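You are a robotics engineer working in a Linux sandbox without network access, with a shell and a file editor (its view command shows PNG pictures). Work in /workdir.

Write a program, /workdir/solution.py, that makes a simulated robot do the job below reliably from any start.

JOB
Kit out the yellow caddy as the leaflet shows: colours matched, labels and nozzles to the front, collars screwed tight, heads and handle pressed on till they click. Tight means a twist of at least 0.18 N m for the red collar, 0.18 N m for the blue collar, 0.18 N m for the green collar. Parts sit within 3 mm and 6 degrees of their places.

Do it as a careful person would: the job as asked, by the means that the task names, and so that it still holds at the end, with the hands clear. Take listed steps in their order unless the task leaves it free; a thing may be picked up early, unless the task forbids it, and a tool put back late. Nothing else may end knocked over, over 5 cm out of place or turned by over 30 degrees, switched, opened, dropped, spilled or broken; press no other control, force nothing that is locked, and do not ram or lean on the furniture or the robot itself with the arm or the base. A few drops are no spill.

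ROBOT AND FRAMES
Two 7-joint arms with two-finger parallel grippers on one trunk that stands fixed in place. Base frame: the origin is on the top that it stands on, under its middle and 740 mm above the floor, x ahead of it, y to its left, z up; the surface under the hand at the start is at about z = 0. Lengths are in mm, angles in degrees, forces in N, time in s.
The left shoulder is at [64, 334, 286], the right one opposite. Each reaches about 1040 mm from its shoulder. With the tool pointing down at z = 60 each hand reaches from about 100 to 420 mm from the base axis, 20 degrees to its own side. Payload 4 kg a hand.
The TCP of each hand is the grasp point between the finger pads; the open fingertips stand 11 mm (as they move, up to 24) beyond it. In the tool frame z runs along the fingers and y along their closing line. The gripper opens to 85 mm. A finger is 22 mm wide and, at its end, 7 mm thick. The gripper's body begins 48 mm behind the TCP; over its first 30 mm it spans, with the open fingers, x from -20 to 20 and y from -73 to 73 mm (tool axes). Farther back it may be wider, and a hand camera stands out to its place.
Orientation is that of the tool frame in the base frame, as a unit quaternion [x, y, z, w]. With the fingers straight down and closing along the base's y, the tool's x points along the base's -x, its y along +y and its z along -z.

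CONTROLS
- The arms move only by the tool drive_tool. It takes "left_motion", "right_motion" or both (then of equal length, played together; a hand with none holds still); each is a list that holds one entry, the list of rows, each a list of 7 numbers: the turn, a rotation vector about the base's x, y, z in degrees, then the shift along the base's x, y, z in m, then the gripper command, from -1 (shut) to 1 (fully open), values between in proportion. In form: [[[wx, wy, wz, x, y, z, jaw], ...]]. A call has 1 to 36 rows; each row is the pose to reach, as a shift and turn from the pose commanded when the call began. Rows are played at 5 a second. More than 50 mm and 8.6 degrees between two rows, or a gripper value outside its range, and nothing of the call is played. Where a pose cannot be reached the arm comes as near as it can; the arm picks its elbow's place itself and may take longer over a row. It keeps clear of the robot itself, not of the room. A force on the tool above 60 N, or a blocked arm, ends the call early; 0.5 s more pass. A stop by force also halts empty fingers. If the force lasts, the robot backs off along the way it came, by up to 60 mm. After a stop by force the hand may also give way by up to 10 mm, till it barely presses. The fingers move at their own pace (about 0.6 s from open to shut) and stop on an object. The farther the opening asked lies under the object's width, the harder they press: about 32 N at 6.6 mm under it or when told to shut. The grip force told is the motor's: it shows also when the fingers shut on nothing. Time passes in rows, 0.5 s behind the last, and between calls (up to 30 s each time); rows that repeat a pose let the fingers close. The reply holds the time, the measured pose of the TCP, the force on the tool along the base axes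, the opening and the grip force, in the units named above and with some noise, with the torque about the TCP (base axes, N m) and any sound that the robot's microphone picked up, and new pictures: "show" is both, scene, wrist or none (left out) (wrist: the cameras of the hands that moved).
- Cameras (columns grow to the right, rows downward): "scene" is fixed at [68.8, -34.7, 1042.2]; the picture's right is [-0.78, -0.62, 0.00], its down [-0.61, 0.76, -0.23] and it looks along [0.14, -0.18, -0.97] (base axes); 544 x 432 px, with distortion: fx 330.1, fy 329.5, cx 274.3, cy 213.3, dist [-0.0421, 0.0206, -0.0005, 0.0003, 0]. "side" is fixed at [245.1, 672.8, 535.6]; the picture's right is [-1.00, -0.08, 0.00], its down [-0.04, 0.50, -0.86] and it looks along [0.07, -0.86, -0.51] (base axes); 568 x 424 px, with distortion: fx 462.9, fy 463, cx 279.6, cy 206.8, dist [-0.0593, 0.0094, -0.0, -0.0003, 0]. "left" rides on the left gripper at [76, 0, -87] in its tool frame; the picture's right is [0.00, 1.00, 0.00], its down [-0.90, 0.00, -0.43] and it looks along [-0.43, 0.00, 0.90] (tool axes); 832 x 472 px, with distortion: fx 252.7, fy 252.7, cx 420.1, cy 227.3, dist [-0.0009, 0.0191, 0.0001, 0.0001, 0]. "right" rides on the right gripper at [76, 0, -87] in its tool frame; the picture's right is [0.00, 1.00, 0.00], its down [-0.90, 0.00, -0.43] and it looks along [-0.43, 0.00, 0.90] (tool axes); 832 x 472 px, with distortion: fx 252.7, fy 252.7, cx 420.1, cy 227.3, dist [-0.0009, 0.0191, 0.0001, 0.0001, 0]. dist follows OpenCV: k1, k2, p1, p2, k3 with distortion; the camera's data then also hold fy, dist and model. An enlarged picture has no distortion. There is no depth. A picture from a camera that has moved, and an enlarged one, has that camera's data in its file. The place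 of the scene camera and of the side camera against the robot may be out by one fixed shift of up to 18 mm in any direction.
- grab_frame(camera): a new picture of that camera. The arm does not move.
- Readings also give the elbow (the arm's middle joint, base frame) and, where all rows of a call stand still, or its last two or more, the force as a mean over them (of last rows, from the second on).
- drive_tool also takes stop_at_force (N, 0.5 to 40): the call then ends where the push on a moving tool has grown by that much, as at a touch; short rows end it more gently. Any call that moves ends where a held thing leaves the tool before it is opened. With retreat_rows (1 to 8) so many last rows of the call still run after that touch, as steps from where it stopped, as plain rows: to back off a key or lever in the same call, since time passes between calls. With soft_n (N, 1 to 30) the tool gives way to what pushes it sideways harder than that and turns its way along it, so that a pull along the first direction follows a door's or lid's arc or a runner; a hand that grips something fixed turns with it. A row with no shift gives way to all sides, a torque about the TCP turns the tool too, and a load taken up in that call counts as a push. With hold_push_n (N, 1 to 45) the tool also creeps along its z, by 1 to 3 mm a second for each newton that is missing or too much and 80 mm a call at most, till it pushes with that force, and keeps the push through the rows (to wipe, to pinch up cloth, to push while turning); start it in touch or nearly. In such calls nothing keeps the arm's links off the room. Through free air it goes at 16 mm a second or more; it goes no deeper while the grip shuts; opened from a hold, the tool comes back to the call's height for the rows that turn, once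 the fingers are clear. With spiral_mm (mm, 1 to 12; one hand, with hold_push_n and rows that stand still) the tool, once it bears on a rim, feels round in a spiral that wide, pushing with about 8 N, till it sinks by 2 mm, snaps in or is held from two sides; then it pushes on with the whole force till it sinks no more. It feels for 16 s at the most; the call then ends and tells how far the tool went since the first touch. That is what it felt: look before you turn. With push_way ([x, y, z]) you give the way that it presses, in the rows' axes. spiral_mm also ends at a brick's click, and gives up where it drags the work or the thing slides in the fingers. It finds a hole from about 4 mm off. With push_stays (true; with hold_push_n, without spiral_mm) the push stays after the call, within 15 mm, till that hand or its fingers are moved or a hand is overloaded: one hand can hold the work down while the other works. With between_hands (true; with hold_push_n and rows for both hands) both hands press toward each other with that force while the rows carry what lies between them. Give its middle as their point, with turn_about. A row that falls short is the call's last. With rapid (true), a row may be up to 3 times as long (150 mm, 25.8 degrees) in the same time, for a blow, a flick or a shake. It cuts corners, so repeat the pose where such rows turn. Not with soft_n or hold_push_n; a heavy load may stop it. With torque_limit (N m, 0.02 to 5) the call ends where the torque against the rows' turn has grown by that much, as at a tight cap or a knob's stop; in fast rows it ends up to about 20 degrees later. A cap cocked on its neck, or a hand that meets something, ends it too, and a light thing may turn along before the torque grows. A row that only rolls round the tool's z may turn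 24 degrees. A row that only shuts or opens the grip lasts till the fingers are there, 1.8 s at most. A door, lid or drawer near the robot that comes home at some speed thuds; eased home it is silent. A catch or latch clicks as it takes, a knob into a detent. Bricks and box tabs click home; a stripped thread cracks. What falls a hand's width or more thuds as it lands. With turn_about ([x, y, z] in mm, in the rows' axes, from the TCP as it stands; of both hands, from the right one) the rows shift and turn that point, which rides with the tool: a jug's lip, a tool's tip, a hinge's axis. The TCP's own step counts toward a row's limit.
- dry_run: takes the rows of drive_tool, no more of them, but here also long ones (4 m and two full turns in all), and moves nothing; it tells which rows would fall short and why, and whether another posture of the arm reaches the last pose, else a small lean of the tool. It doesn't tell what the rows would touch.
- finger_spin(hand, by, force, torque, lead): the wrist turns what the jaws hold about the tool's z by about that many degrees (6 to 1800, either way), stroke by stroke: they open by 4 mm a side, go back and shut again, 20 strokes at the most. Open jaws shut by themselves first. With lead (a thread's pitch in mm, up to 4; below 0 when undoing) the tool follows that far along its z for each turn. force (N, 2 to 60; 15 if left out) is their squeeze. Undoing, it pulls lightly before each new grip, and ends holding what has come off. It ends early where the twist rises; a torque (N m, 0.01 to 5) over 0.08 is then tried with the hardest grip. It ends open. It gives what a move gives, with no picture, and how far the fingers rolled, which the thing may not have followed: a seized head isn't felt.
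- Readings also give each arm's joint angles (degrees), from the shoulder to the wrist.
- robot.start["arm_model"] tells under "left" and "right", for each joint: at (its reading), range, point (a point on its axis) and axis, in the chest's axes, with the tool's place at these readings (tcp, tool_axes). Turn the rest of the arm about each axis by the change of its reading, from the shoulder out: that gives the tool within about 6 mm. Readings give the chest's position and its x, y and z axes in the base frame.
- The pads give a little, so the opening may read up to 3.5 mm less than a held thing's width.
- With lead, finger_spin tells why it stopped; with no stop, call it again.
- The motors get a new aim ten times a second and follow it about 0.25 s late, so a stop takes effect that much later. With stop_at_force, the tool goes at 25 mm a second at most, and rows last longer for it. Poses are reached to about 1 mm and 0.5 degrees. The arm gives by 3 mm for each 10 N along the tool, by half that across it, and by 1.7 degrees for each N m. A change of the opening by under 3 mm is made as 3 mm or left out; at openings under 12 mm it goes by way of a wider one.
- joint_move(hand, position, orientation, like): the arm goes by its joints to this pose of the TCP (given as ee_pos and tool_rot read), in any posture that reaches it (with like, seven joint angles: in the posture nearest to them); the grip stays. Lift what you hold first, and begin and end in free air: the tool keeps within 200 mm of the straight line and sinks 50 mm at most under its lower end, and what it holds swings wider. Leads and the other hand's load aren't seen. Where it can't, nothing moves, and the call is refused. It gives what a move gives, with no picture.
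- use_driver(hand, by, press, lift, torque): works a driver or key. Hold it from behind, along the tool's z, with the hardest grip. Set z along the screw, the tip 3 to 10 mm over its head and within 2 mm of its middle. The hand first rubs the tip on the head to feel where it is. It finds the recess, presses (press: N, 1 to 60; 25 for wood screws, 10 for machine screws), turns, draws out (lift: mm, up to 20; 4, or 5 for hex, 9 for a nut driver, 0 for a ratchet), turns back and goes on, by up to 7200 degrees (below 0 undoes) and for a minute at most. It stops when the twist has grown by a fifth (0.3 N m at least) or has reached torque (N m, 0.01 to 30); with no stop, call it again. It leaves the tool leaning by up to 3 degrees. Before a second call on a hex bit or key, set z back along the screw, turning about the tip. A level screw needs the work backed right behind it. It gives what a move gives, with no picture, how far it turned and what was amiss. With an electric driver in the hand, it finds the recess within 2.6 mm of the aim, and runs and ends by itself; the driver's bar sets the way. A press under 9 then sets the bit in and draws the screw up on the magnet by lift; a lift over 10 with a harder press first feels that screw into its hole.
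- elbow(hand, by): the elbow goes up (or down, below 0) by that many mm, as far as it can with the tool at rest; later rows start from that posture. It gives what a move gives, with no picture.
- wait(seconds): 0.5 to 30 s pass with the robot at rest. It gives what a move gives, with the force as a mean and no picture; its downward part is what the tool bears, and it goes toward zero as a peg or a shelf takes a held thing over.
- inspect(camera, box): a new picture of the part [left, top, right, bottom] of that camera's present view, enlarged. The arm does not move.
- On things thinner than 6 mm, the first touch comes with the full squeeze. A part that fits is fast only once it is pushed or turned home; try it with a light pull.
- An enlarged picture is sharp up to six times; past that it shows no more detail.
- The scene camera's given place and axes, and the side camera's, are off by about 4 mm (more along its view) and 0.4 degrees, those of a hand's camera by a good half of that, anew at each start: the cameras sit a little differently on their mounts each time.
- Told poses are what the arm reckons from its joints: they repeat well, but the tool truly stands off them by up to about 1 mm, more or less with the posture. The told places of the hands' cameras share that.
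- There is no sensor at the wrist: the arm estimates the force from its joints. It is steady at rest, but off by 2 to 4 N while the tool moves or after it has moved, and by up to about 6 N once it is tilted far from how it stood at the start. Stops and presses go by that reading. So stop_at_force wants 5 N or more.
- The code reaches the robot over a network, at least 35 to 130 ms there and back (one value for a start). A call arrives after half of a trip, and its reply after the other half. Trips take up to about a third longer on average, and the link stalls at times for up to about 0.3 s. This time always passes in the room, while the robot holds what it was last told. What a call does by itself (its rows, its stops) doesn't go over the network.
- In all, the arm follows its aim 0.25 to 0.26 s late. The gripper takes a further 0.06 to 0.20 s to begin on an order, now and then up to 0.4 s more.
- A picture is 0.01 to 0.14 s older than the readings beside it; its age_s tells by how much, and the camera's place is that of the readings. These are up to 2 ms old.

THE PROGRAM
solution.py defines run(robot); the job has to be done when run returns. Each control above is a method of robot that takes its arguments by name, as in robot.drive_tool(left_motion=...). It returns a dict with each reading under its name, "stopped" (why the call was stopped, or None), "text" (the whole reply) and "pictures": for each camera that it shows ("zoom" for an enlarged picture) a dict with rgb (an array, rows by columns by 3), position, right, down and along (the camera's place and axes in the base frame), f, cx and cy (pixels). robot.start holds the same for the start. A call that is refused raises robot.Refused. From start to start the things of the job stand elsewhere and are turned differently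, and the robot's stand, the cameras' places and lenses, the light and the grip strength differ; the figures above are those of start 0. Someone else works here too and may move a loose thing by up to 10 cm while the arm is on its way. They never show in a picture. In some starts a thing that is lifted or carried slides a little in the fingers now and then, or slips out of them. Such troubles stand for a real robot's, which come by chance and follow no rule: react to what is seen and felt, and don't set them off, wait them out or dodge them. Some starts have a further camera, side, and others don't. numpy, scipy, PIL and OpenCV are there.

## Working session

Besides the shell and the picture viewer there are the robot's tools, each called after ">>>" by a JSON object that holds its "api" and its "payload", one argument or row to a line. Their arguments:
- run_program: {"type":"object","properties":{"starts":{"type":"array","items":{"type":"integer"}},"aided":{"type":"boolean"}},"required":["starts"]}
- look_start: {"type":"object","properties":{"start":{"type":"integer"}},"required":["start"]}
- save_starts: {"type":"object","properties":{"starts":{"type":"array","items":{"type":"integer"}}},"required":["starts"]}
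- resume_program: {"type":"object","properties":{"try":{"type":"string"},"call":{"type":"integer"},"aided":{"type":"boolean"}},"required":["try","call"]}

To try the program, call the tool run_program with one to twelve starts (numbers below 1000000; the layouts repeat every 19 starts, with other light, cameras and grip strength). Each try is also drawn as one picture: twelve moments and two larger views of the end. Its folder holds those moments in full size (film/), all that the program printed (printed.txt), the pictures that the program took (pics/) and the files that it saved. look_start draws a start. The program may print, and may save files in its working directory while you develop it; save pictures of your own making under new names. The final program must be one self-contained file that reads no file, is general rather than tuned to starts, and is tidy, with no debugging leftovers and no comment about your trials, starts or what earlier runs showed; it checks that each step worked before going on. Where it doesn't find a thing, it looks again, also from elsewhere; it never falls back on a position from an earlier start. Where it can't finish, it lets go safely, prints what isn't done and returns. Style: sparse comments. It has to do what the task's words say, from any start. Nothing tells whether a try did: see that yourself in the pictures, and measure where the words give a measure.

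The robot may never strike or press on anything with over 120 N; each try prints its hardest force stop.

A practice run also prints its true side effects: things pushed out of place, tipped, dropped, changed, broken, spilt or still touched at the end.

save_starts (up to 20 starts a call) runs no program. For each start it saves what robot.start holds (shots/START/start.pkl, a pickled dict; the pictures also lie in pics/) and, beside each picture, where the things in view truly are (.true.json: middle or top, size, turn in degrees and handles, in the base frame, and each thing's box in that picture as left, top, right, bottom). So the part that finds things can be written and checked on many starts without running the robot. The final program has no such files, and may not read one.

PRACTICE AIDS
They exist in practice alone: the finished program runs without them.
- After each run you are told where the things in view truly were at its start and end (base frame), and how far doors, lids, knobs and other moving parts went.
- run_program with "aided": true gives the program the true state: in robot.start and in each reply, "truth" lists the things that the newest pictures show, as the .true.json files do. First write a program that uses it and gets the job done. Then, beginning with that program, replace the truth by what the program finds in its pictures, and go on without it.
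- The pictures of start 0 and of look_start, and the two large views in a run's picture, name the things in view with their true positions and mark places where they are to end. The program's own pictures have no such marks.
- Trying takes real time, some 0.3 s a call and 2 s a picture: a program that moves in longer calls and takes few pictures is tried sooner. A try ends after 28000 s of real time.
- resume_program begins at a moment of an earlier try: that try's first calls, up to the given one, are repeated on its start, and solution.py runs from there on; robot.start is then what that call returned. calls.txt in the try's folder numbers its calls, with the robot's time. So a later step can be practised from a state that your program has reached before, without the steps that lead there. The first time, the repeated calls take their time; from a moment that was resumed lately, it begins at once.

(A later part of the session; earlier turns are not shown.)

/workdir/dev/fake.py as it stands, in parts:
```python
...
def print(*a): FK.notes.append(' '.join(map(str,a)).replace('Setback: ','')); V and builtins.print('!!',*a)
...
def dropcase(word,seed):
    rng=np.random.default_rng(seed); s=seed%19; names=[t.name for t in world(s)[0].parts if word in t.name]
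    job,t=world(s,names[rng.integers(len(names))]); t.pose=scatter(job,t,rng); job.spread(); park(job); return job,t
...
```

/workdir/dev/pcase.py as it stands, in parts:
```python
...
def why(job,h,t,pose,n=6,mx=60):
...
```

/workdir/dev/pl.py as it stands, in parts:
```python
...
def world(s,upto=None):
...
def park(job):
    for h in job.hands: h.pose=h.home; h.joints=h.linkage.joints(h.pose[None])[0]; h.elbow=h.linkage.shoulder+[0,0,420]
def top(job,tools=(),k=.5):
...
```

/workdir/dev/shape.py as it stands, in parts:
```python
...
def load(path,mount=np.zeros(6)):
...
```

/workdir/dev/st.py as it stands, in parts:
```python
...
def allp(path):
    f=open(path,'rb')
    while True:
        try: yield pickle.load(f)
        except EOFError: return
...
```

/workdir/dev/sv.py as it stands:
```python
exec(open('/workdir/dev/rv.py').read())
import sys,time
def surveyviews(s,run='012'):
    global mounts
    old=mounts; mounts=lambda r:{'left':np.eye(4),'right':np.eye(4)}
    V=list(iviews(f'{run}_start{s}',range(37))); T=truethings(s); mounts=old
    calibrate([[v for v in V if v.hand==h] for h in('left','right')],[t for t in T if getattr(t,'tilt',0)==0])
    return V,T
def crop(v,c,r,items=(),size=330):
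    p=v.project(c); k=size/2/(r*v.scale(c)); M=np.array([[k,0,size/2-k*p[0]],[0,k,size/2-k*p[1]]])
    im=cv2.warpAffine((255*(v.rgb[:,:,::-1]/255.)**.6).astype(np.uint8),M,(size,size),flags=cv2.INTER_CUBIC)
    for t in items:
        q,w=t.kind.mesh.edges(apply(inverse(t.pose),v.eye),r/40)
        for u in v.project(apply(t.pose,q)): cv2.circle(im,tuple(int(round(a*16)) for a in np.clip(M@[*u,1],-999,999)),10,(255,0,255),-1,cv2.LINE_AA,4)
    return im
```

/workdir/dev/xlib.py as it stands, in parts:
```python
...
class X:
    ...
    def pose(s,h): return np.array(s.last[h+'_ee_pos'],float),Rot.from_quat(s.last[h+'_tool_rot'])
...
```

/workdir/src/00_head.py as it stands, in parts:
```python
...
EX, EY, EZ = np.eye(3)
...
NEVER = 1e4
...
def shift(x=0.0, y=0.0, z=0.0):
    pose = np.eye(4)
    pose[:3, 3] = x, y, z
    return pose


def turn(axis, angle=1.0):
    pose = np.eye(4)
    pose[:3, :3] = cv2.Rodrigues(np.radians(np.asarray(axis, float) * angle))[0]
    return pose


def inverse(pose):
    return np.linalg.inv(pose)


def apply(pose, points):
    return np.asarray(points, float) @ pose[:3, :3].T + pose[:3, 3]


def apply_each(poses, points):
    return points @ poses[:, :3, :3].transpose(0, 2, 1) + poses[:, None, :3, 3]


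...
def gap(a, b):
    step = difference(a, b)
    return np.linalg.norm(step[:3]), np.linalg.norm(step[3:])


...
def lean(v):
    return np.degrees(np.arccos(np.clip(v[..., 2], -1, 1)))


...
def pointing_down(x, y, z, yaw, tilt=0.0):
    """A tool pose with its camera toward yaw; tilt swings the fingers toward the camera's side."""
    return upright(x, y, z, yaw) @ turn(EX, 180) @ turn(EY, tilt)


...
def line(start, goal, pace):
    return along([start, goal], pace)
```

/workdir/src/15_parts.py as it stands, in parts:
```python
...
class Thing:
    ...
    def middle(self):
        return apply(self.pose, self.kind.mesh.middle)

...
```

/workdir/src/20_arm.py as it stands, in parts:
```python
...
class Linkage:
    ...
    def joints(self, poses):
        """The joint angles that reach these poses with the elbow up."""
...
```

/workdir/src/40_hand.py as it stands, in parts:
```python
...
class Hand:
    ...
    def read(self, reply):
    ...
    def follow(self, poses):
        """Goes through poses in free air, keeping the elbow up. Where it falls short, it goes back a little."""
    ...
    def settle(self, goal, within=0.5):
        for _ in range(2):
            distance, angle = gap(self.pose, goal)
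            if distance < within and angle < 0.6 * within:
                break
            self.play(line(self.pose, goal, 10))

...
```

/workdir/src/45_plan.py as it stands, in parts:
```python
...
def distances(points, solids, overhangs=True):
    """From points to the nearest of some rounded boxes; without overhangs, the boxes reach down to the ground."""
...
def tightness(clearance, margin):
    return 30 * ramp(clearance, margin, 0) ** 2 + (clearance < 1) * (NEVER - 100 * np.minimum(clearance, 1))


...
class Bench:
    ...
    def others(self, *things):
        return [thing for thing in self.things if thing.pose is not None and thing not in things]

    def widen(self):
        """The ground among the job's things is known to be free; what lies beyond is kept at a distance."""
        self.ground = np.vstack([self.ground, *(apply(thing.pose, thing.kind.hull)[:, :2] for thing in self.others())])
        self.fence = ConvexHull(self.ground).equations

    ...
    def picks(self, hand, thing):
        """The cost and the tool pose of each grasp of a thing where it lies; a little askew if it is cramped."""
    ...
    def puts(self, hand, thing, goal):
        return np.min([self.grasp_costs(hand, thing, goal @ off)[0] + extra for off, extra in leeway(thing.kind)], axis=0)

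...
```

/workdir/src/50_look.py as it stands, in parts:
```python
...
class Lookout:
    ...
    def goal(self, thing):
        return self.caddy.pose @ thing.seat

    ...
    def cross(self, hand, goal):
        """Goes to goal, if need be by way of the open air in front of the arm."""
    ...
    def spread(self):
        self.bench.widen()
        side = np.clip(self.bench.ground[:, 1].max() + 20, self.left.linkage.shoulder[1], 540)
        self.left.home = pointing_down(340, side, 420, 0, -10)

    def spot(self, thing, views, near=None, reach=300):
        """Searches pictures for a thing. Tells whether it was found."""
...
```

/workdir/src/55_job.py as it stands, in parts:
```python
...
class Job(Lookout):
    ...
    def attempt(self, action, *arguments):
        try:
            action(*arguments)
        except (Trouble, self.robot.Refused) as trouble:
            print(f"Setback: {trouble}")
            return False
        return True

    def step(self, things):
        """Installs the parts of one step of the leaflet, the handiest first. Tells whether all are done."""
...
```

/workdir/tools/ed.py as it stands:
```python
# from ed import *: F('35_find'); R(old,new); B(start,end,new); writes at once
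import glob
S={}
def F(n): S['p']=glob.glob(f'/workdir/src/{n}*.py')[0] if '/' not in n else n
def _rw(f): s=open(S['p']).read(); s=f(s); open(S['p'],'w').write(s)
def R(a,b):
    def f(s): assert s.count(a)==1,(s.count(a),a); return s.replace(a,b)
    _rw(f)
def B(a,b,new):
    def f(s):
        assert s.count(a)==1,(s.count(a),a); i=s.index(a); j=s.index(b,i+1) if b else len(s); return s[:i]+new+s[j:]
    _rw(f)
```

```bash
cd /workdir && export OMP_NUM_THREADS=1 OPENBLAS_NUM_THREADS=1; (V=1 python3 dev/fake.py full 13 > /tmp/13.txt; V=1 python3 dev/fake.py full 16 > /tmp/16.txt )& (V=1 timeout 60 python3 -u dev/fake.py full 14 > /tmp/14.txt; V=1 python3 dev/fake.py full 8 > /tmp/8.txt); wait; c() { sed 's/  */ /g; s/\.//g'; }; awk '$NF>150 && /right|left/{print NR; exit}' /tmp/13.txt | while read n; do sed -n "$((n-8)),$((n+5))p" /tmp/13.txt | c; done; echo;  awk '$NF>150 && /right|left/{print NR; exit}' /tmp/16.txt | while read n; do sed -n "$((n-8)),$((n+5))p" /tmp/16.txt | c; done; echo; grep -B12 -m1 '!!' /tmp/14.txt | c; echo; grep -B8 -A3 -m1 '!!' /tmp/8.txt | c
```

```text
 left (214 12 235|60 7) [ 58 8 -1 112 -8 56 -114] 1
 left (214 12 215|60 7) [ 58 10 -1 114 -8 52 -113] 1
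 left (214 12 169|60 7) [ 57 15 -1 119 -9 43 -112] 2
 left (219 20 239|60 7) [ 57 8 -0 112 -8 57 -113] 0
blue collar l(213 10 169|45 0) w36
 left (213 10 239|45 0) [ 62 11 -3 108 1 61 -110] 4
blue collar l(213 10 169|45 0) w36
 left (213 10 169|45 0) [ 62 17 -3 115 1 48 -111] 6
 left (213 10 169|180 0) [ 117 63 108 117 -58 93 -175] 384
 left (213 10 239|180 0) [ 116 62 119 109 -53 104 -175] 394
 elbow [ 116 62 119 109 -53 104 -175]
blue head r(298 -204 72|-15 4) w24
 left (323 124 297|122 3) [ 100 35 104 103 -34 90 -114] 238
 elbow [ 84 9 56 103 -9 75 -149]

 right (227 -56 169|-176 0) [ 32 16 -32 120 11 47 113] 52
 right (227 -56 239|-176 0) [ 29 9 -34 112 6 61 119] 33
red collar r(221 36 169|-176 0) w36
 right (221 36 280|-176 0) [ 40 18 -35 94 11 72 107] 59
 elbow [ 56 15 -13 95 3 71 114]
 right (221 36 239|-176 0) [ 56 17 -13 100 4 64 114] 21
red collar r(221 36 169|-176 0) w36
 right (221 36 169|-176 0) [ 57 22 -12 107 6 51 112] 25
 right (206 28 167|-41 0) [ 30 85 -121 109 74 117 175] 477
 right (184 16 165|-35 0) [ 32 85 -122 112 72 117 175] 489
 right (178 12 210|-35 0) [ 32 79 -124 109 67 117 175] 474
 elbow [ 32 82 -123 111 69 117 175]
!! Setback: the right hand fell short
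blue head r(294 -335 72|169 4) w24

red collar l(185 -269 33|-15 0) w36
 left (226 -170 260|-83 0) [ 82 32 19 72 -10 77 19] 40
 left (185 -269 280|-15 0) [ 89 46 32 45 -23 93 -52] 59
 elbow [ 82 45 11 44 -8 91 -59]
 left (185 -269 103|-15 0) [ 83 51 10 65 -9 65 -58] 27
 left (185 -269 33|-15 0) [ 83 57 10 68 -10 57 -57] 28
 left (185 -269 99|-15 0) [ 83 52 10 65 -9 64 -57] 27
 left (197 -211 207|-10 0) [ 82 38 12 71 -8 72 -59] 29
 left (242 -5 254|6 0) [ 77 13 19 102 -5 65 -62] 25
 left (267 112 235|15 0) [ 70 4 25 117 -2 59 -59] 12
 left (267 112 169|15 0) [ 68 11 25 125 -6 46 -54] 29
 left (267 112 239|15 0) [ 70 3 25 117 -2 60 -59] 11
!! Setback: there is no room to take the blue collar

 left (219 -267 99|145 0) [ 75 52 1 63 -1 65 140] 1
 left (251 -219 200|152 0) [ 72 42 2 65 -2 73 138] 5
 left (366 -51 215|178 0) [ 57 29 9 86 -5 66 135] 21
 left (429 41 235|-168 0) [ 48 25 15 88 -7 68 136] 30
 left (429 41 169|-168 0) [ 47 30 14 95 -8 57 137] 33
 left (429 41 239|-168 0) [ 48 25 15 88 -7 68 136] 30
blue collar l(213 -331 33|-5 0) w36
 left (380 165 480|-168 0) [ 42 8 19 67 -3 106 144] 15
!! Setback: there is no way for the left hand
 left (340 420 420|-0 10) [ 2 4 19 83 2 103 17] 9
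 right (317 -271 364|33 4) [ 18 -4 6 100 -1 88 21] 3
 right (275 -224 320|60 0) [ 25 -9 -1 112 -0 77 34] 2
```

```bash
cd /workdir && export OMP_NUM_THREADS=1 OPENBLAS_NUM_THREADS=1; PYTHONPATH=tools python3 - <<'E'
from ed import *
F('55')
R("""                    self.origin, self.first_hold = thing.pose, hand.hold
""","""                    self.origin = thing.pose = hand.pose @ hand.hold
                    self.first_hold = hand.hold
""")
E
cat > /tmp/t.py <<'E'
exec(open('/workdir/dev/pcase.py').read())
ims=[]
for s in (14,8):
    job,t=world(s,'blue collar'); print(t.middle,job.goal(t)[:3,3])
    for h in job.hands: why(job,h,t,t.pose,3); why(job,h,t,job.goal(t),1)
    ims.append(top(job))
cv2.imwrite('/tmp/a.png',np.vstack(ims))
E
python3 /tmp/t.py
```

```text
[ 156.  -332.    18.6] [267.  20. 136.]
left (160 -330 38|29 15) 36 44 strain [0, 0, 0] near [16, 10039, 33] crowd 18
left (160 -330 38|29 15) 36 44 strain [0, 0, 0] near [16, 10039, 33] crowd 18
left (160 -330 35|29 15) 36 44 strain [0, 0, 0] near [16, 10094, 32] crowd 20
left (267 20 166|45 0) 36 44 strain [0, 0, 0] near [0, 0, 0] crowd 0
right (165 -335 36|164 30) 36 44 strain [61, 38, 43] near [8, 7, 0] crowd 9933
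right (165 -335 36|164 30) 36 44 strain [61, 38, 43] near [8, 7, 0] crowd 9933
right (165 -335 36|164 30) 36 52 strain [61, 38, 43] near [8, 7, 0] crowd 9943
right (267 20 166|0 0) 36 52 strain [0, 0, 0] near [0, 0, 0] crowd 0
[ 213.  -331.    18.6] [336.99  45.95 136.  ]
left (213 -331 36|-5 0) 36 52 strain [0, 0, 0] near [8, 24, 8] crowd 0
left (213 -331 36|-5 0) 36 52 strain [0, 0, 0] near [8, 24, 8] crowd 0
left (213 -331 38|-5 0) 36 52 strain [0, 0, 0] near [8, 25, 8] crowd 0
left (337 46 166|-48 0) 36 44 strain [0, 0, 0] near [0, 0, 0] crowd 0
right (220 -332 37|175 23) 36 44 strain [48, 43, 44] near [0, 0, 0] crowd 9947
right (220 -332 37|175 23) 36 44 strain [48, 43, 44] near [0, 0, 0] crowd 9947
right (219 -332 35|175 23) 36 44 strain [48, 43, 44] near [0, 0, 0] crowd 9992
right (337 46 166|102 0) 36 44 strain [0, 0, 0] near [0, 0, 0] crowd 0
```

View /tmp/a.png

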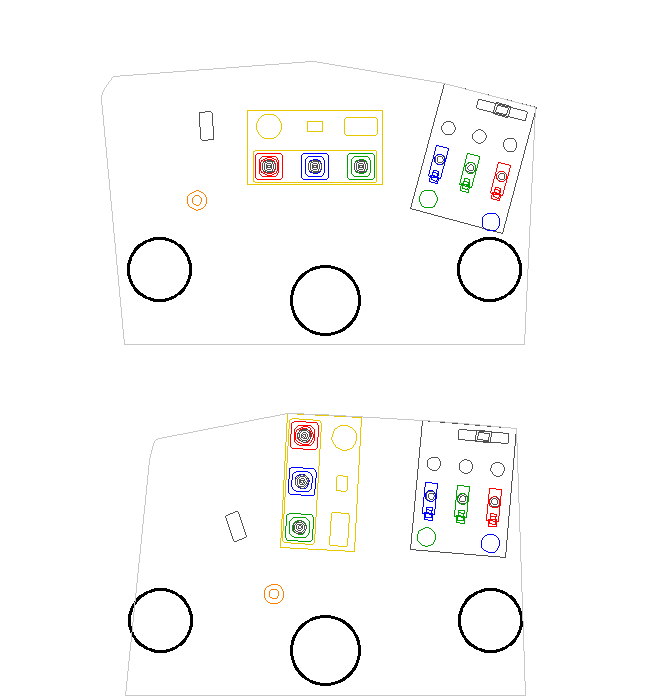

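```bash
cd /workdir && python3 - <<'E'
import pickle,cv2,numpy as np
ims=[]
for s in range(19):
    st=pickle.load(open(f'shots/{s}/start.pkl','rb')); p=st['pictures']['scene']
    im=cv2.resize(p['rgb'][:,:,::-1],(320,254),interpolation=cv2.INTER_AREA); cv2.putText(im,str(s),(4,16),0,.6,(255,0,255),2); ims.append(im)
    print(s,np.round(p['position']),np.round(st['pictures']['side']['position']) if 'side' in st['pictures'] else '',np.round(st['right_ee_pos']),np.round(st['left_ee_pos']),end='; ' if s%2==0 else '\n')
ims.append(ims[0]*0)
cv2.imwrite('/tmp/a.png',np.vstack([np.hstack(ims[i:i+5]) for i in range(0,20,5)]))
E
```

```text
0 [  69.  -35. 1042.] [245. 673. 536.] [ 412. -473.  369.] [453. -80. 350.]; 1 [178. 675. 821.] [-1130.  1630.   540.] [ 414. -200.  356.] [358. 114. 430.]
2 [-294.  650. 1127.] [354. 791. 442.] [ 381. -498.  396.] [369. -73. 396.]; 3 [398. 668. 677.] [-938. 2336.  832.] [ 374. -503.  418.] [460.  -3. 398.]
4 [-108. -296.  878.] [172. 960. 453.] [ 400. -228.  362.] [429. 166. 336.]; 5 [-360. -304.  827.] [  54. 1051.  415.] [ 421. -186.  365.] [432. 159. 348.]
6 [526. 499. 882.] [-331. 1008.  660.] [ 390. -492.  334.] [460.  -0. 366.]; 7 [-319. 1108. 1378.] [-1039.  1696.   840.] [ 485. -397.  333.] [543.  22. 347.]
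8 [-377. 1006. 1279.] [175. 804. 434.] [ 361. -285.  375.] [459.   8. 422.]; 9 [-358. -310.  642.] [143. 954. 493.] [ 428. -169.  362.] [436. 144. 351.]
10 [-135.  864. 1132.] [502. 852. 576.] [ 395. -430.  400.] [458.  45. 429.]; 11 [332. 828. 750.] [  49.  -11. 1060.] [ 328. -184.  396.] [366.  87. 375.]
12 [-291. 1014.  892.] [356. 915. 434.] [ 325. -188.  428.] [363.  99. 370.]; 13 [246. 714. 689.] [-1059.  1250.  1349.] [ 464. -495.  359.] [460.   2. 384.]
14 [300. 817. 653.] [-360.  731. 1077.] [ 409. -405.  335.] [456.  50. 373.]; 15 [-234.  386.  793.] [104. 790. 412.] [ 412. -473.  356.] [539. -71. 302.]
16 [-583. 1480. 1381.] [102. 759. 354.] [ 375. -489.  395.] [454. -73. 361.]; 17 [216. 829. 647.] [-688. 1375.  521.] [ 325. -325.  404.] [456.  63. 409.]
18 [382. 668. 749.] [ -92.   86. 1021.] [ 422. -438.  340.] [543. -10. 302.]; 
```

View /tmp/a.png

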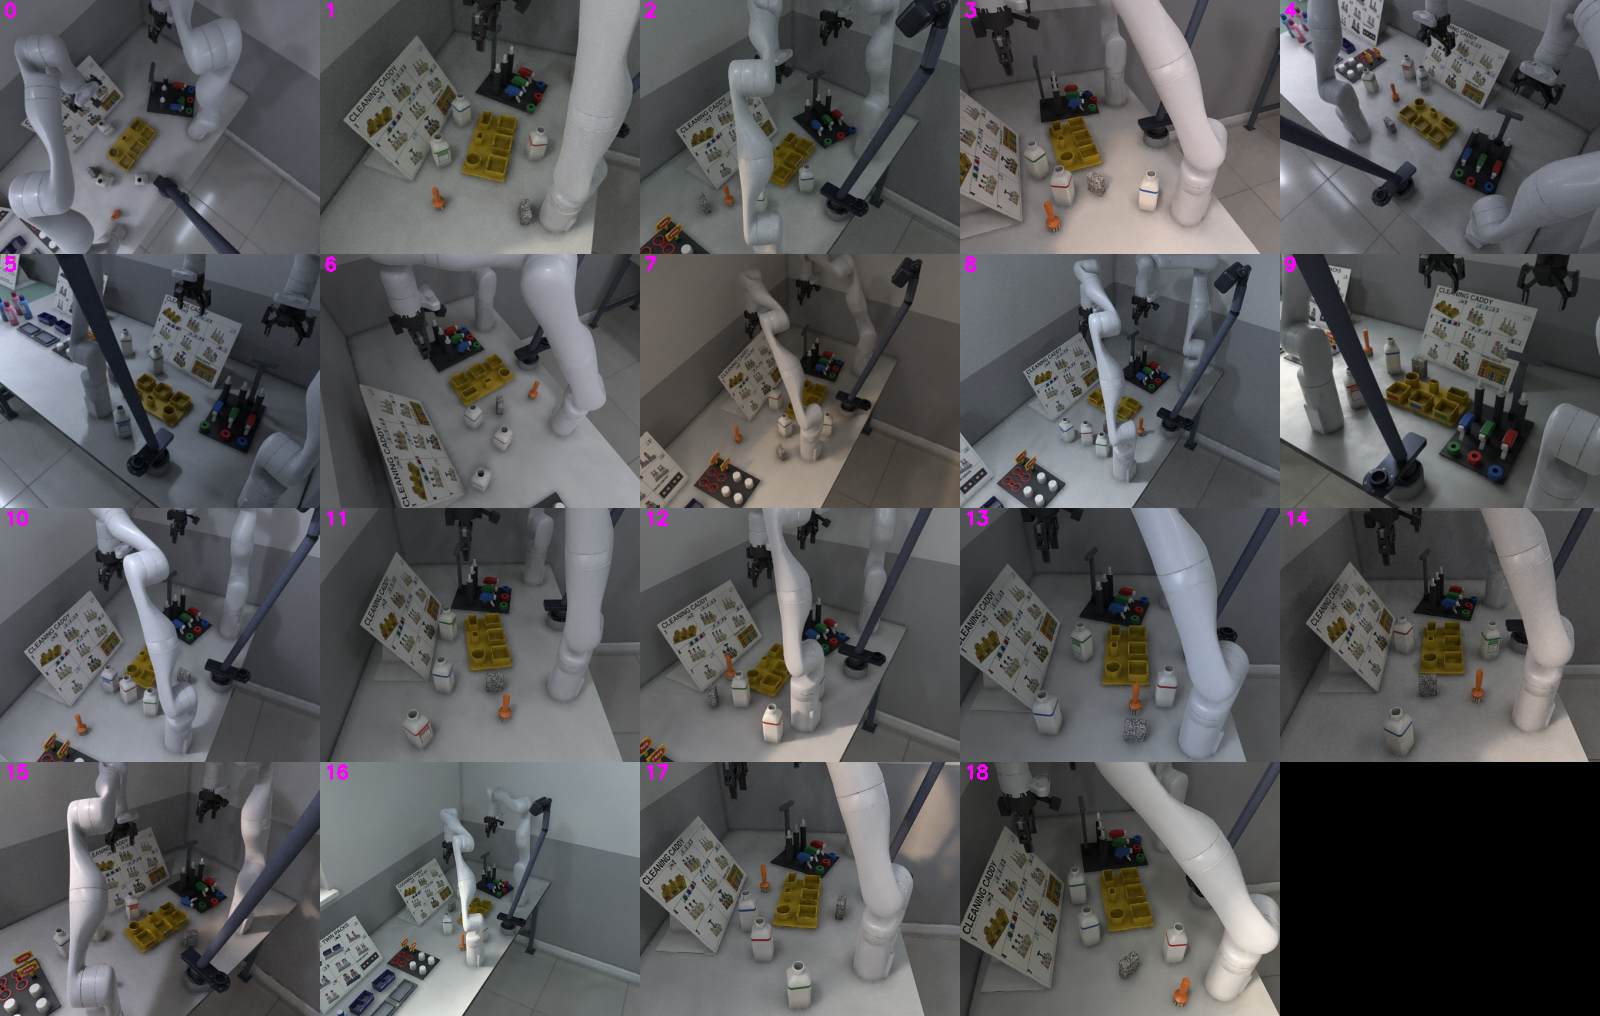

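```bash
cd /workdir && export OMP_NUM_THREADS=1 OPENBLAS_NUM_THREADS=1; cat > /tmp/t.py <<'E'
exec(open('/workdir/dev/st.py').read())
E=[]
for run in sys.argv[1:]:
    q={};c=0
    for i,(n,kw,r) in enumerate(allp(f'{run}/replies.pkl')):
        if n=='joint_move':
            h=kw['hand']
            if not isinstance(r,dict): print('refused',np.round(q[h]),np.round(kw['like']),r[:150]); continue
            e=np.abs(np.array(kw['like'])-r[h+'_joint angles']).max(); E.append((e,r['clock']-c))
            if e>20 and len(E)%3==0: print(i,h,np.round(q[h]),np.round(kw['like']),np.round(r[h+'_joint angles']))
        if isinstance(r,dict):
            c=r.get('clock',c)
            for h in('left','right'): q[h]=r.get(h+'_joint angles',q.get(h))
print(len(E),np.percentile(E,[50,75,90,99],axis=0))
E
python3 /tmp/t.py runs/014_start{0,3} runs/015_start{38,41,43} | sed 's/  */ /g; s/\. / /g'
```

```text
415 left [ 23 4 42 83 0 103 20.] [ 75 63 0 0 -3 111 74.] [ 78 62 125 4 -126 112 74.]
refused [-123 -11 -135 65 -8 107 16.] [ 27 8 -0 66 -0 106 -147.] it found no way there; nothing moved
49 [[ 2.5 4.1 ]
 [ 5.2 6.5 ]
 [ 7.27 7.76]
 [70.15 12.1 ]]
```

```bash
cd /workdir && export OMP_NUM_THREADS=1 OPENBLAS_NUM_THREADS=1; PYTHONPATH=tools python3 - <<'E'
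from ed import *
F('40')
R("""420, 0, -10)
""","""420, 0, -10)
        self.perch = pointing_down(460, self.linkage.shoulder[1], 865, 0, 90)

    @property
    def parked(self):
        return gap(self.pose, self.perch)[0] < 100
""")
F('45')
B("""                              *((*each.linkage.shoulder""","        balls, elbows =","""                              *((*each.linkage.shoulder[:2], 0, 335, 48, 48, 48) for each in self.hands)]),
                 (shift(*other.linkage.shoulder) @ turn(EY, -22), [(0, 0, -45, 480, 62, 68, 62), (300, 0, 370, 900, 330, 75, 20)])]
""")
R("costs = {hand: base + picks[hand][0] + puts[hand] + extra for","costs = {hand: base + picks[hand][0] + puts[hand] + extra + 8 * hand.parked for")
F('50')
B("    def park(","        if max(gap(hand.pose, goal)) > 12",'''    def park(self, hand):
        """Folds an arm up and back, out of the other's way."""
        if not hand.parked:
            self.cross(hand, hand.home)
            if abs(hand.joints[2]) < 12 or not self.attempt(hand.swing, hand.perch):
                hand.follow(line(hand.pose, hand.perch, 45))

    def travel(self, hand, goal):
        self.park(self.hands[hand is self.left])
        if abs(hand.joints[2]) > 100 and not hand.held:
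            self.park(hand)
        if hand.parked:
            hand.follow(line(hand.pose, hand.home, 45))
''')
R("""        if not self.glide(hand, goal):
            before""","""        if max(gap(hand.pose, goal)) < 12:
            hand.settle(goal, 1.5)
        elif not self.glide(hand, goal):
            before""")
R("""        if max(gap(hand.pose, goal)) > 12:
            self.cross(hand, goal)
        else:
            hand.settle(goal, 1.5)
""","""        self.cross(hand, goal)
""")
B("    def spread(","    def spot(","")
R("        self.spread()\n","        self.bench.widen()\n")
R("return self.spread()","return self.bench.widen()")
R("    def glide(",'''    def attempt(self, action, *arguments):
        try:
            action(*arguments)
        except (Trouble, self.robot.Refused) as trouble:
            print(f"Setback: {trouble}")
            return False
        return True

    def glide(''')
F('55')
B("    def attempt(","    def step(","")
F('dev/pl.py'); R("job.spread()","job.bench.widen()")
F('dev/fake.py'); R("job.spread()","job.bench.widen()"); R("s.notes.append('swing'); ","")
E
cat > /tmp/prof.py <<'E'
import cProfile,pstats,sys
sys.argv=['x','full','8']
cProfile.run(open('/workdir/dev/fake.py').read(),'/tmp/p.out')
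pstats.Stats('/tmp/p.out').sort_stats('cumtime').print_stats('src',14)
E
python3 /tmp/prof.py | grep -v '^$' | cut -c1-150 & python3 dev/fake.py full 14 16; wait
```

```text
8 36s n270 el7 sag71 y-345 q3 37 [] []
Sun Jan  3 08:24:34 2027    /tmp/p.out
         5534871 function calls (5518456 primitive calls) in 37.003 seconds
   Ordered by: cumulative time
   List reduced from 2439 to 156 due to restriction <'src'>
   List reduced from 156 to 14 due to restriction <14>
   ncalls  tottime  percall  cumtime  percall filename:lineno(function)
        1    0.000    0.000   36.479   36.479 /workdir/src/55_job.py:266(work)
    24/20    0.000    0.000   36.478    1.824 /workdir/src/50_look.py:35(attempt)
        9    0.000    0.000   35.040    3.893 /workdir/src/55_job.py:250(step)
       15    0.001    0.000   35.039    2.336 /workdir/src/55_job.py:184(install)
       15    0.001    0.000   31.878    2.125 /workdir/src/55_job.py:24(take)
       15    0.001    0.000   28.401    1.893 /workdir/src/45_plan.py:175(transfer)
      133    0.138    0.001   25.419    0.191 /workdir/src/45_plan.py:117(tool_costs)
       76    0.011    0.000   25.155    0.331 /workdir/src/45_plan.py:137(grasp_costs)
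      567    2.190    0.004   23.080    0.041 /workdir/src/45_plan.py:83(crowding)
     5905   19.416    0.003   19.478    0.003 /workdir/src/45_plan.py:8(distances)
       30    0.001    0.000   12.312    0.410 /workdir/src/45_plan.py:143(picks)
       30    0.003    0.000   12.030    0.401 /workdir/src/45_plan.py:155(puts)
      766    0.251    0.000    7.700    0.010 /workdir/src/45_plan.py:98(awkwardness)
       85    0.159    0.002    7.434    0.087 /workdir/src/45_plan.py:232(route)
14 41s n281 el6 sag69 y-395 q3 38 [] []
16 53s n318 el13 sag84 y-453 q3 46 [] []
```

```bash
cd /workdir && export OMP_NUM_THREADS=1 OPENBLAS_NUM_THREADS=1; PYTHONPATH=tools python3 - <<'E'
from ed import *
F('45')
B("    nearest = np.full(points","def tightness(",'''    def corner(u, v):
        return np.sqrt(np.maximum(u, 0) ** 2 + np.maximum(v, 0) ** 2) + np.minimum(np.maximum(u, v), 0)

    px, py, pz = np.moveaxis(points, -1, 0).astype(np.float32, order="C")
    nearest = np.inf
    for x, y, z0, z1, hx, hy, r in np.asarray(solids).tolist():
        flat = corner(np.abs(px - x) + (r - hx), np.abs(py - y) + (r - hy)) - r
        nearest = np.minimum(nearest, corner(flat, np.maximum(pz - z1, z0 - pz) if overhangs else pz - z1))
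    return nearest


''')
B("        points, radii = apply_each(poses, balls[:, :3]).astype","        sunk =",'''        points, radii = apply_each(poses, balls[:, :3]).astype(np.float32), balls[:, 3].astype(np.float32)
        (x, y, z), reach = np.moveaxis(points, -1, 0).copy(), radii + margin
        cost = tightness((z - radii).min(1), margin)
        for thing in self.others(*skip):
            corners = apply(thing.pose, thing.kind.mesh.corners).astype(np.float32)
            (left, front, _), (right, back, top) = corners.min(0), corners.max(0)
            near = (z < top + reach) & (x > left - reach) & (x < right + reach) & (y > front - reach) & (y < back + reach)
            if near.any():
                away = np.full_like(z, np.inf)
                away[near] = distances(apply(inverse(thing.pose), points[near]), thing.kind.solids, lean(thing.pose[:3, 2]) > 10)
                cost += tightness((away - radii).min(1), margin)
        beyond = np.max([a * x + b * y + c for a, b, c in self.fence.tolist()], axis=0)
''')
R("1.6 * radii - points[..., 2])","1.6 * radii - z)")
F('00')
R("    return points @ poses[:, :3, :3].transpose(0, 2, 1) + poses[:, None, :3, 3]","    return (poses[:, :3].reshape(-1, 4) @ np.c_[points, np.ones(len(points))].T).reshape(len(poses), 3, -1).transpose(0, 2, 1)")
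E
time (seq 0 18 | xargs -P2 -n5 python3 dev/fake.py full 2>&1 | cut -c1-300)
```

```text
5 11s n271 el4 sag67 y-355 q3 45 [] []
0 19s n343 el12 sag106 y-472 q3 48 [] []
6 15s n281 el6 sag69 y-450 q3 43 [] []
1 13s n285 el7 sag83 y-336 q3 52 [] []
7 14s n281 el6 sag113 y-446 q3 56 [] []
2 14s n272 el2 sag73 y-444 q3 50 [] []
8 12s n270 el7 sag71 y-345 q3 37 [] []
3 17s n299 el4 sag147 y-469 q3 72 [] []
9 12s n271 el8 sag95 y-341 q3 36 [] []
4 12s n275 el7 sag88 y-331 q3 39 [] []
10 13s n288 el5 sag85 y-373 q3 42 [] []
11 11s n259 el7 sag142 y-340 q3 50 [] []
15 18s n305 el7 sag117 y-460 q3 50 [] []
12 11s n263 el8 sag111 y-345 q3 42 [] []
16 17s n318 el13 sag84 y-453 q3 46 [] []
13 12s n281 el5 sag121 y-437 q3 44 [] []
17 13s n273 el8 sag99 y-372 q3 62 [] []
14 13s n281 el6 sag69 y-395 q3 38 [] []
18 14s n281 el4 sag65 y-426 q3 30 [] []
real	2m18.585s
user	4m14.424s
sys	0m6.764s
```

```bash
cd /workdir && export OMP_NUM_THREADS=1 OPENBLAS_NUM_THREADS=1; time (for w in bottle tube collar head brush pumice handle; do echo $w; done | xargs -P2 -I{} sh -c 'timeout 270 python3 dev/fake.py drop {} 0 19 > /tmp/d_{}.txt 2>&1'); cat /tmp/d_*.txt | sed 's/  */ /g; s/there is no room to take the/NOROOM/' | cut -c1-210
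```

```text
4 green bottle [233. 326. 27.] False n14 el0 sag26 y-330 q3 27 [] ['NOROOM green bottle']
5 green bottle [314. 337. 27.] False n14 el0 sag8 y-330 q3 15 [] ['NOROOM green bottle']
7 green bottle [ 235. -113. 27.] False n14 el1 sag60 y-330 q3 30 [] ['NOROOM green bottle']
9 blue bottle [350. 291. 27.] False n14 el0 sag18 y-330 q3 15 [] ['NOROOM blue bottle']
13 green bottle [131. -83. 27.] False n16 el2 sag75 y-433 q3 39 [] ['NOROOM green bottle']
15 green bottle [180. 6. 27.] False n15 el1 sag61 y-418 q3 30 [] ['NOROOM green bottle']
16 blue bottle [240. 114. 27.] False n13 el0 sag52 y-330 q3 34 [] ['NOROOM blue bottle']
bottle 12 of 19
0 brush [267. 120. 16.] False n13 el0 sag49 y-330 q3 31 [] ['NOROOM brush']
5 brush [190. 137. 27.] False n14 el1 sag88 y-330 q3 50 [] ['NOROOM brush']
8 brush [192. 88. 16.] False n14 el1 sag59 y-330 q3 38 [] ['NOROOM brush']
9 brush [358. 314. 19.] False n14 el0 sag15 y-330 q3 13 [] ['NOROOM brush']
11 brush [296. 385. 16.] False n8 el0 sag10 y-330 q3 13 [] ['NOROOM brush']
15 brush [254. 111. 19.] False n13 el0 sag53 y-330 q3 32 [] ['NOROOM brush']
16 brush [269. 171. 16.] False n14 el0 sag50 y-330 q3 31 [] ['NOROOM brush']
17 brush [348. 104. 27.] False n13 el0 sag48 y-330 q3 24 [] ['NOROOM brush']
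18 brush [264. 232. 16.] False n12 el0 sag27 y-330 q3 26 [] ['NOROOM brush']
brush 10 of 19
0 green collar [ 152. -342. 18.] False n14 el0 sag42 y-359 q3 12 [] ['NOROOM green collar']
1 blue collar [234. 132. 18.] False n13 el0 sag46 y-330 q3 34 [] ['NOROOM blue collar']
3 green collar [ 190. -288. 19.] False n15 el1 sag56 y-347 q3 29 [] ['NOROOM green collar']
4 green collar [269. -33. 18.] False n14 el1 sag56 y-330 q3 27 [] ['NOROOM green collar']
5 green collar [335. 221. 11.] False n13 el0 sag27 y-330 q3 19 [] ['NOROOM green collar']
6 blue collar [ 217. -228. 19.] False n14 el0 sag39 y-345 q3 24 [] ['NOROOM blue collar']
7 green collar [ 232. -100. 18.] False n14 el1 sag61 y-330 q3 30 [] ['NOROOM green collar']
9 blue collar [178. -96. 26.] False n14 el1 sag57 y-330 q3 35 [] ['NOROOM blue collar']
11 red collar [188. 59. 18.] False n14 el1 sag69 y-330 q3 39 [] ['NOROOM red collar']
13 green collar [ 198. -186. 19.] False n14 el0 sag29 y-341 q3 28 [] ['NOROOM green collar']
15 green collar [ 239. -233. 11.] False n14 el0 sag26 y-340 q3 22 [] ['NOROOM green collar']
16 blue collar [ 232. -251. 11.] False n14 el0 sag31 y-341 q3 21 [] ['NOROOM blue collar']
1 handle [318. -26. 9.] False n13 el0 sag48 y-330 q3 24 [] ['NOROOM handle']
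2 handle [ 393. -393. 17.] False n13 el0 sag23 y-357 q3 15 [] ['NOROOM handle']
4 handle [376. -2. 17.] False n13 el0 sag47 y-330 q3 24 [] ['NOROOM handle']
12 handle [346. -99. 17.] False n17 el0 sag46 y-330 q3 23 [] ['NOROOM handle']
13 handle [359. 5. 9.] True n47 el5 sag89 y-330 q3 32 ['l(367 -36 29|-79 1) w22 >(420 277 6|89)', 'l(420 99 23|90 52) w22', 'l(293 10 253|-90 0) w20'] []
14 handle [393. -58. 9.] False n13 el0 sag38 y-330 q3 18 [] ['NOROOM handle']
16 handle [ 359. -182. 9.] False n19 el0 sag34 y-332 q3 19 [] ['NOROOM handle']
18 handle [ 327. -262. 17.] False n14 el0 sag18 y-332 q3 17 [] ['NOROOM handle']
handle 12 of 19
0 green head [ 206. -347. 37.] False n14 el0 sag62 y-344 q3 35 [] ['NOROOM green head']
1 blue head [338. 128. 37.] False n13 el0 sag44 y-330 q3 24 [] ['NOROOM blue head']
2 green head [ 279. -287. 37.] False n14 el0 sag8 y-332 q3 16 [] ['NOROOM green head']
5 green head [349. 227. 29.] False n13 el0 sag27 y-330 q3 18 [] ['NOROOM green head']
6 blue head [ 218. -166. 37.] False n14 el0 sag24 y-348 q3 28 [] ['NOROOM blue head']
7 green head [ 207. -115. 29.] False n14 el1 sag58 y-330 q3 32 [] ['NOROOM green head']
9 blue head [191. 4. 29.] False n14 el1 sag75 y-330 q3 37 [] ['NOROOM blue head']
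10 green head [ 255. -223. 37.] False n14 el0 sag17 y-337 q3 22 [] ['NOROOM green head']
11 red head [219. 22. 29.] False n14 el1 sag67 y-330 q3 33 [] ['NOROOM red head']
12 blue head [184. 122. 29.] False n14 el1 sag92 y-330 q3 49 [] ['NOROOM blue head']
14 red head [ 220. -156. 29.] False n14 el0 sag28 y-348 q3 29 [] ['NOROOM red head']
15 green head [ 245. -228. 29.] True n68 el4 sag77 y-395 q3 41 ['r(249 -234 28|-51 30) w72 >(350 228 12|90)', 'l(360 254 19|90 0) w72 >(355 255 12|90)', 'r(379 229 20|150 45) w72'] []
18 green head [ 229. -205. 20.] False n14 el0 sag27 y-343 q3 25 [] ['NOROOM green head']
head 7 of 19
0 pumice block [352. -25. 35.] False n13 el0 sag42 y-330 q3 21 [] ['NOROOM pumice block']
1 pumice block [194. 202. 13.] False n14 el0 sag50 y-330 q3 46 [] ['NOROOM pumice block']
3 pumice block [308. 117. 13.] False n13 el0 sag48 y-330 q3 27 [] ['NOROOM pumice block']
4 pumice block [312. 13. 35.] False n13 el0 sag52 y-330 q3 25 [] ['NOROOM pumice block']
6 pumice block [303. 93. 27.] False n13 el0 sag53 y-330 q3 28 [] ['NOROOM pumice block']
7 pumice block [274. 91. 35.] False n14 el1 sag57 y-330 q3 31 [] ['NOROOM pumice block']
8 pumice block [281. 130. 13.] False n13 el0 sag46 y-330 q3 29 [] ['NOROOM pumice block']
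10 pumice block [ 404. -150. 13.] False n19 el0 sag37 y-333 q3 18 [] ['NOROOM pumice block']
12 pumice block [396. 348. 27.] False n55 el15 sag537 y-330 q3 57 ['l(379 369 32|126 45) w26'] ['short left(365 245 251|-99 16)[-123. -73. -34. 128. -55. 117. -175.]', 'short left(360 252 249|-99 16)[-123. -73.
13 pumice block [305. -25. 35.] False n13 el0 sag51 y-330 q3 25 [] ['NOROOM pumice block']
15 pumice block [ 150. -187. 27.] False n15 el1 sag62 y-351 q3 53 [] ['NOROOM pumice block']
16 pumice block [389. -59. 27.] False n13 el0 sag38 y-330 q3 19 [] ['NOROOM pumice block']
pumice 7 of 19
2 green dip tube [ 321. -405. 17.] False n13 el0 sag17 y-347 q3 18 [] ['NOROOM green dip tube']
3 green dip tube [ 307. -393. 17.] False n14 el0 sag11 y-343 q3 15 [] ['NOROOM green dip tube']
5 green dip tube [324. 137. 9.] False n13 el0 sag43 y-330 q3 24 [] ['NOROOM green dip tube']
6 blue dip tube [ 329. -165. 17.] False n19 el0 sag36 y-331 q3 22 [] ['NOROOM blue dip tube']
10 green dip tube [ 311. -314. 17.] False n14 el0 sag13 y-333 q3 19 [] ['NOROOM green dip tube']
16 blue dip tube [ 322. -232. 9.] False n14 el0 sag23 y-330 q3 19 [] ['NOROOM blue dip tube']
18 green dip tube [ 291. -219. 17.] False n14 el0 sag21 y-332 q3 21 [] ['NOROOM green dip tube']
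tube 12 of 19
real	7m40.840s
user	14m13.013s
sys	0m14.847s
```

```bash
cd /workdir && export OMP_NUM_THREADS=1 OPENBLAS_NUM_THREADS=1; cat > dev/picktest.py <<'E'
# picktest.py n word... : share of random dropped poses that can be picked at all; draws failures
import sys; A=sys.argv[1:]; sys.argv=sys.argv[:1]
exec(open('/workdir/dev/fake.py').read()); print=builtins.print; ims=[]
for w in A[1:]:
    bad=[]
    for seed in range(int(A[0])):
        job,t=dropcase(w,seed); c=min(job.bench.picks(h,t)[0].min() for h in job.hands)
        if c>=NEVER:
            bad.append(seed); im=np.pad(top(job,k=.8),((200,200),(200,200),(0,0))); i,j=int((600-t.middle[0])*.8+200),int((650-t.middle[1])*.8+200)
            im=im[i-100:i+100,j-100:j+100].copy(); cv2.putText(im,f'{w} {seed}',(2,14),0,.5,(200,0,200)); cv2.drawMarker(im,(100,100),(0,0,0),0,6); im[0]=im[:,0]=0; ims.append(im)
    print(w,len(bad),bad,flush=True)
ims=ims[:40]
while len(ims)%8: ims.append(ims[0]*0)
if ims: cv2.imwrite(os.environ.get('O','/tmp/a.png'),np.vstack([np.hstack(ims[i:i+8]) for i in range(0,len(ims),8)]))
E
time python3 dev/picktest.py 19 bottle tube collar head brush pumice handle
```

```text
bottle 1 [15]
tube 7 [2, 3, 5, 6, 10, 16, 18]
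collar 4 [0, 1, 6, 9]
head 3 [0, 1, 18]
brush 5 [0, 5, 8, 11, 17]
pumice 7 [0, 4, 6, 7, 13, 15, 16]
handle 5 [1, 2, 4, 14, 18]
real	0m27.649s
user	0m26.514s
sys	0m0.891s
```

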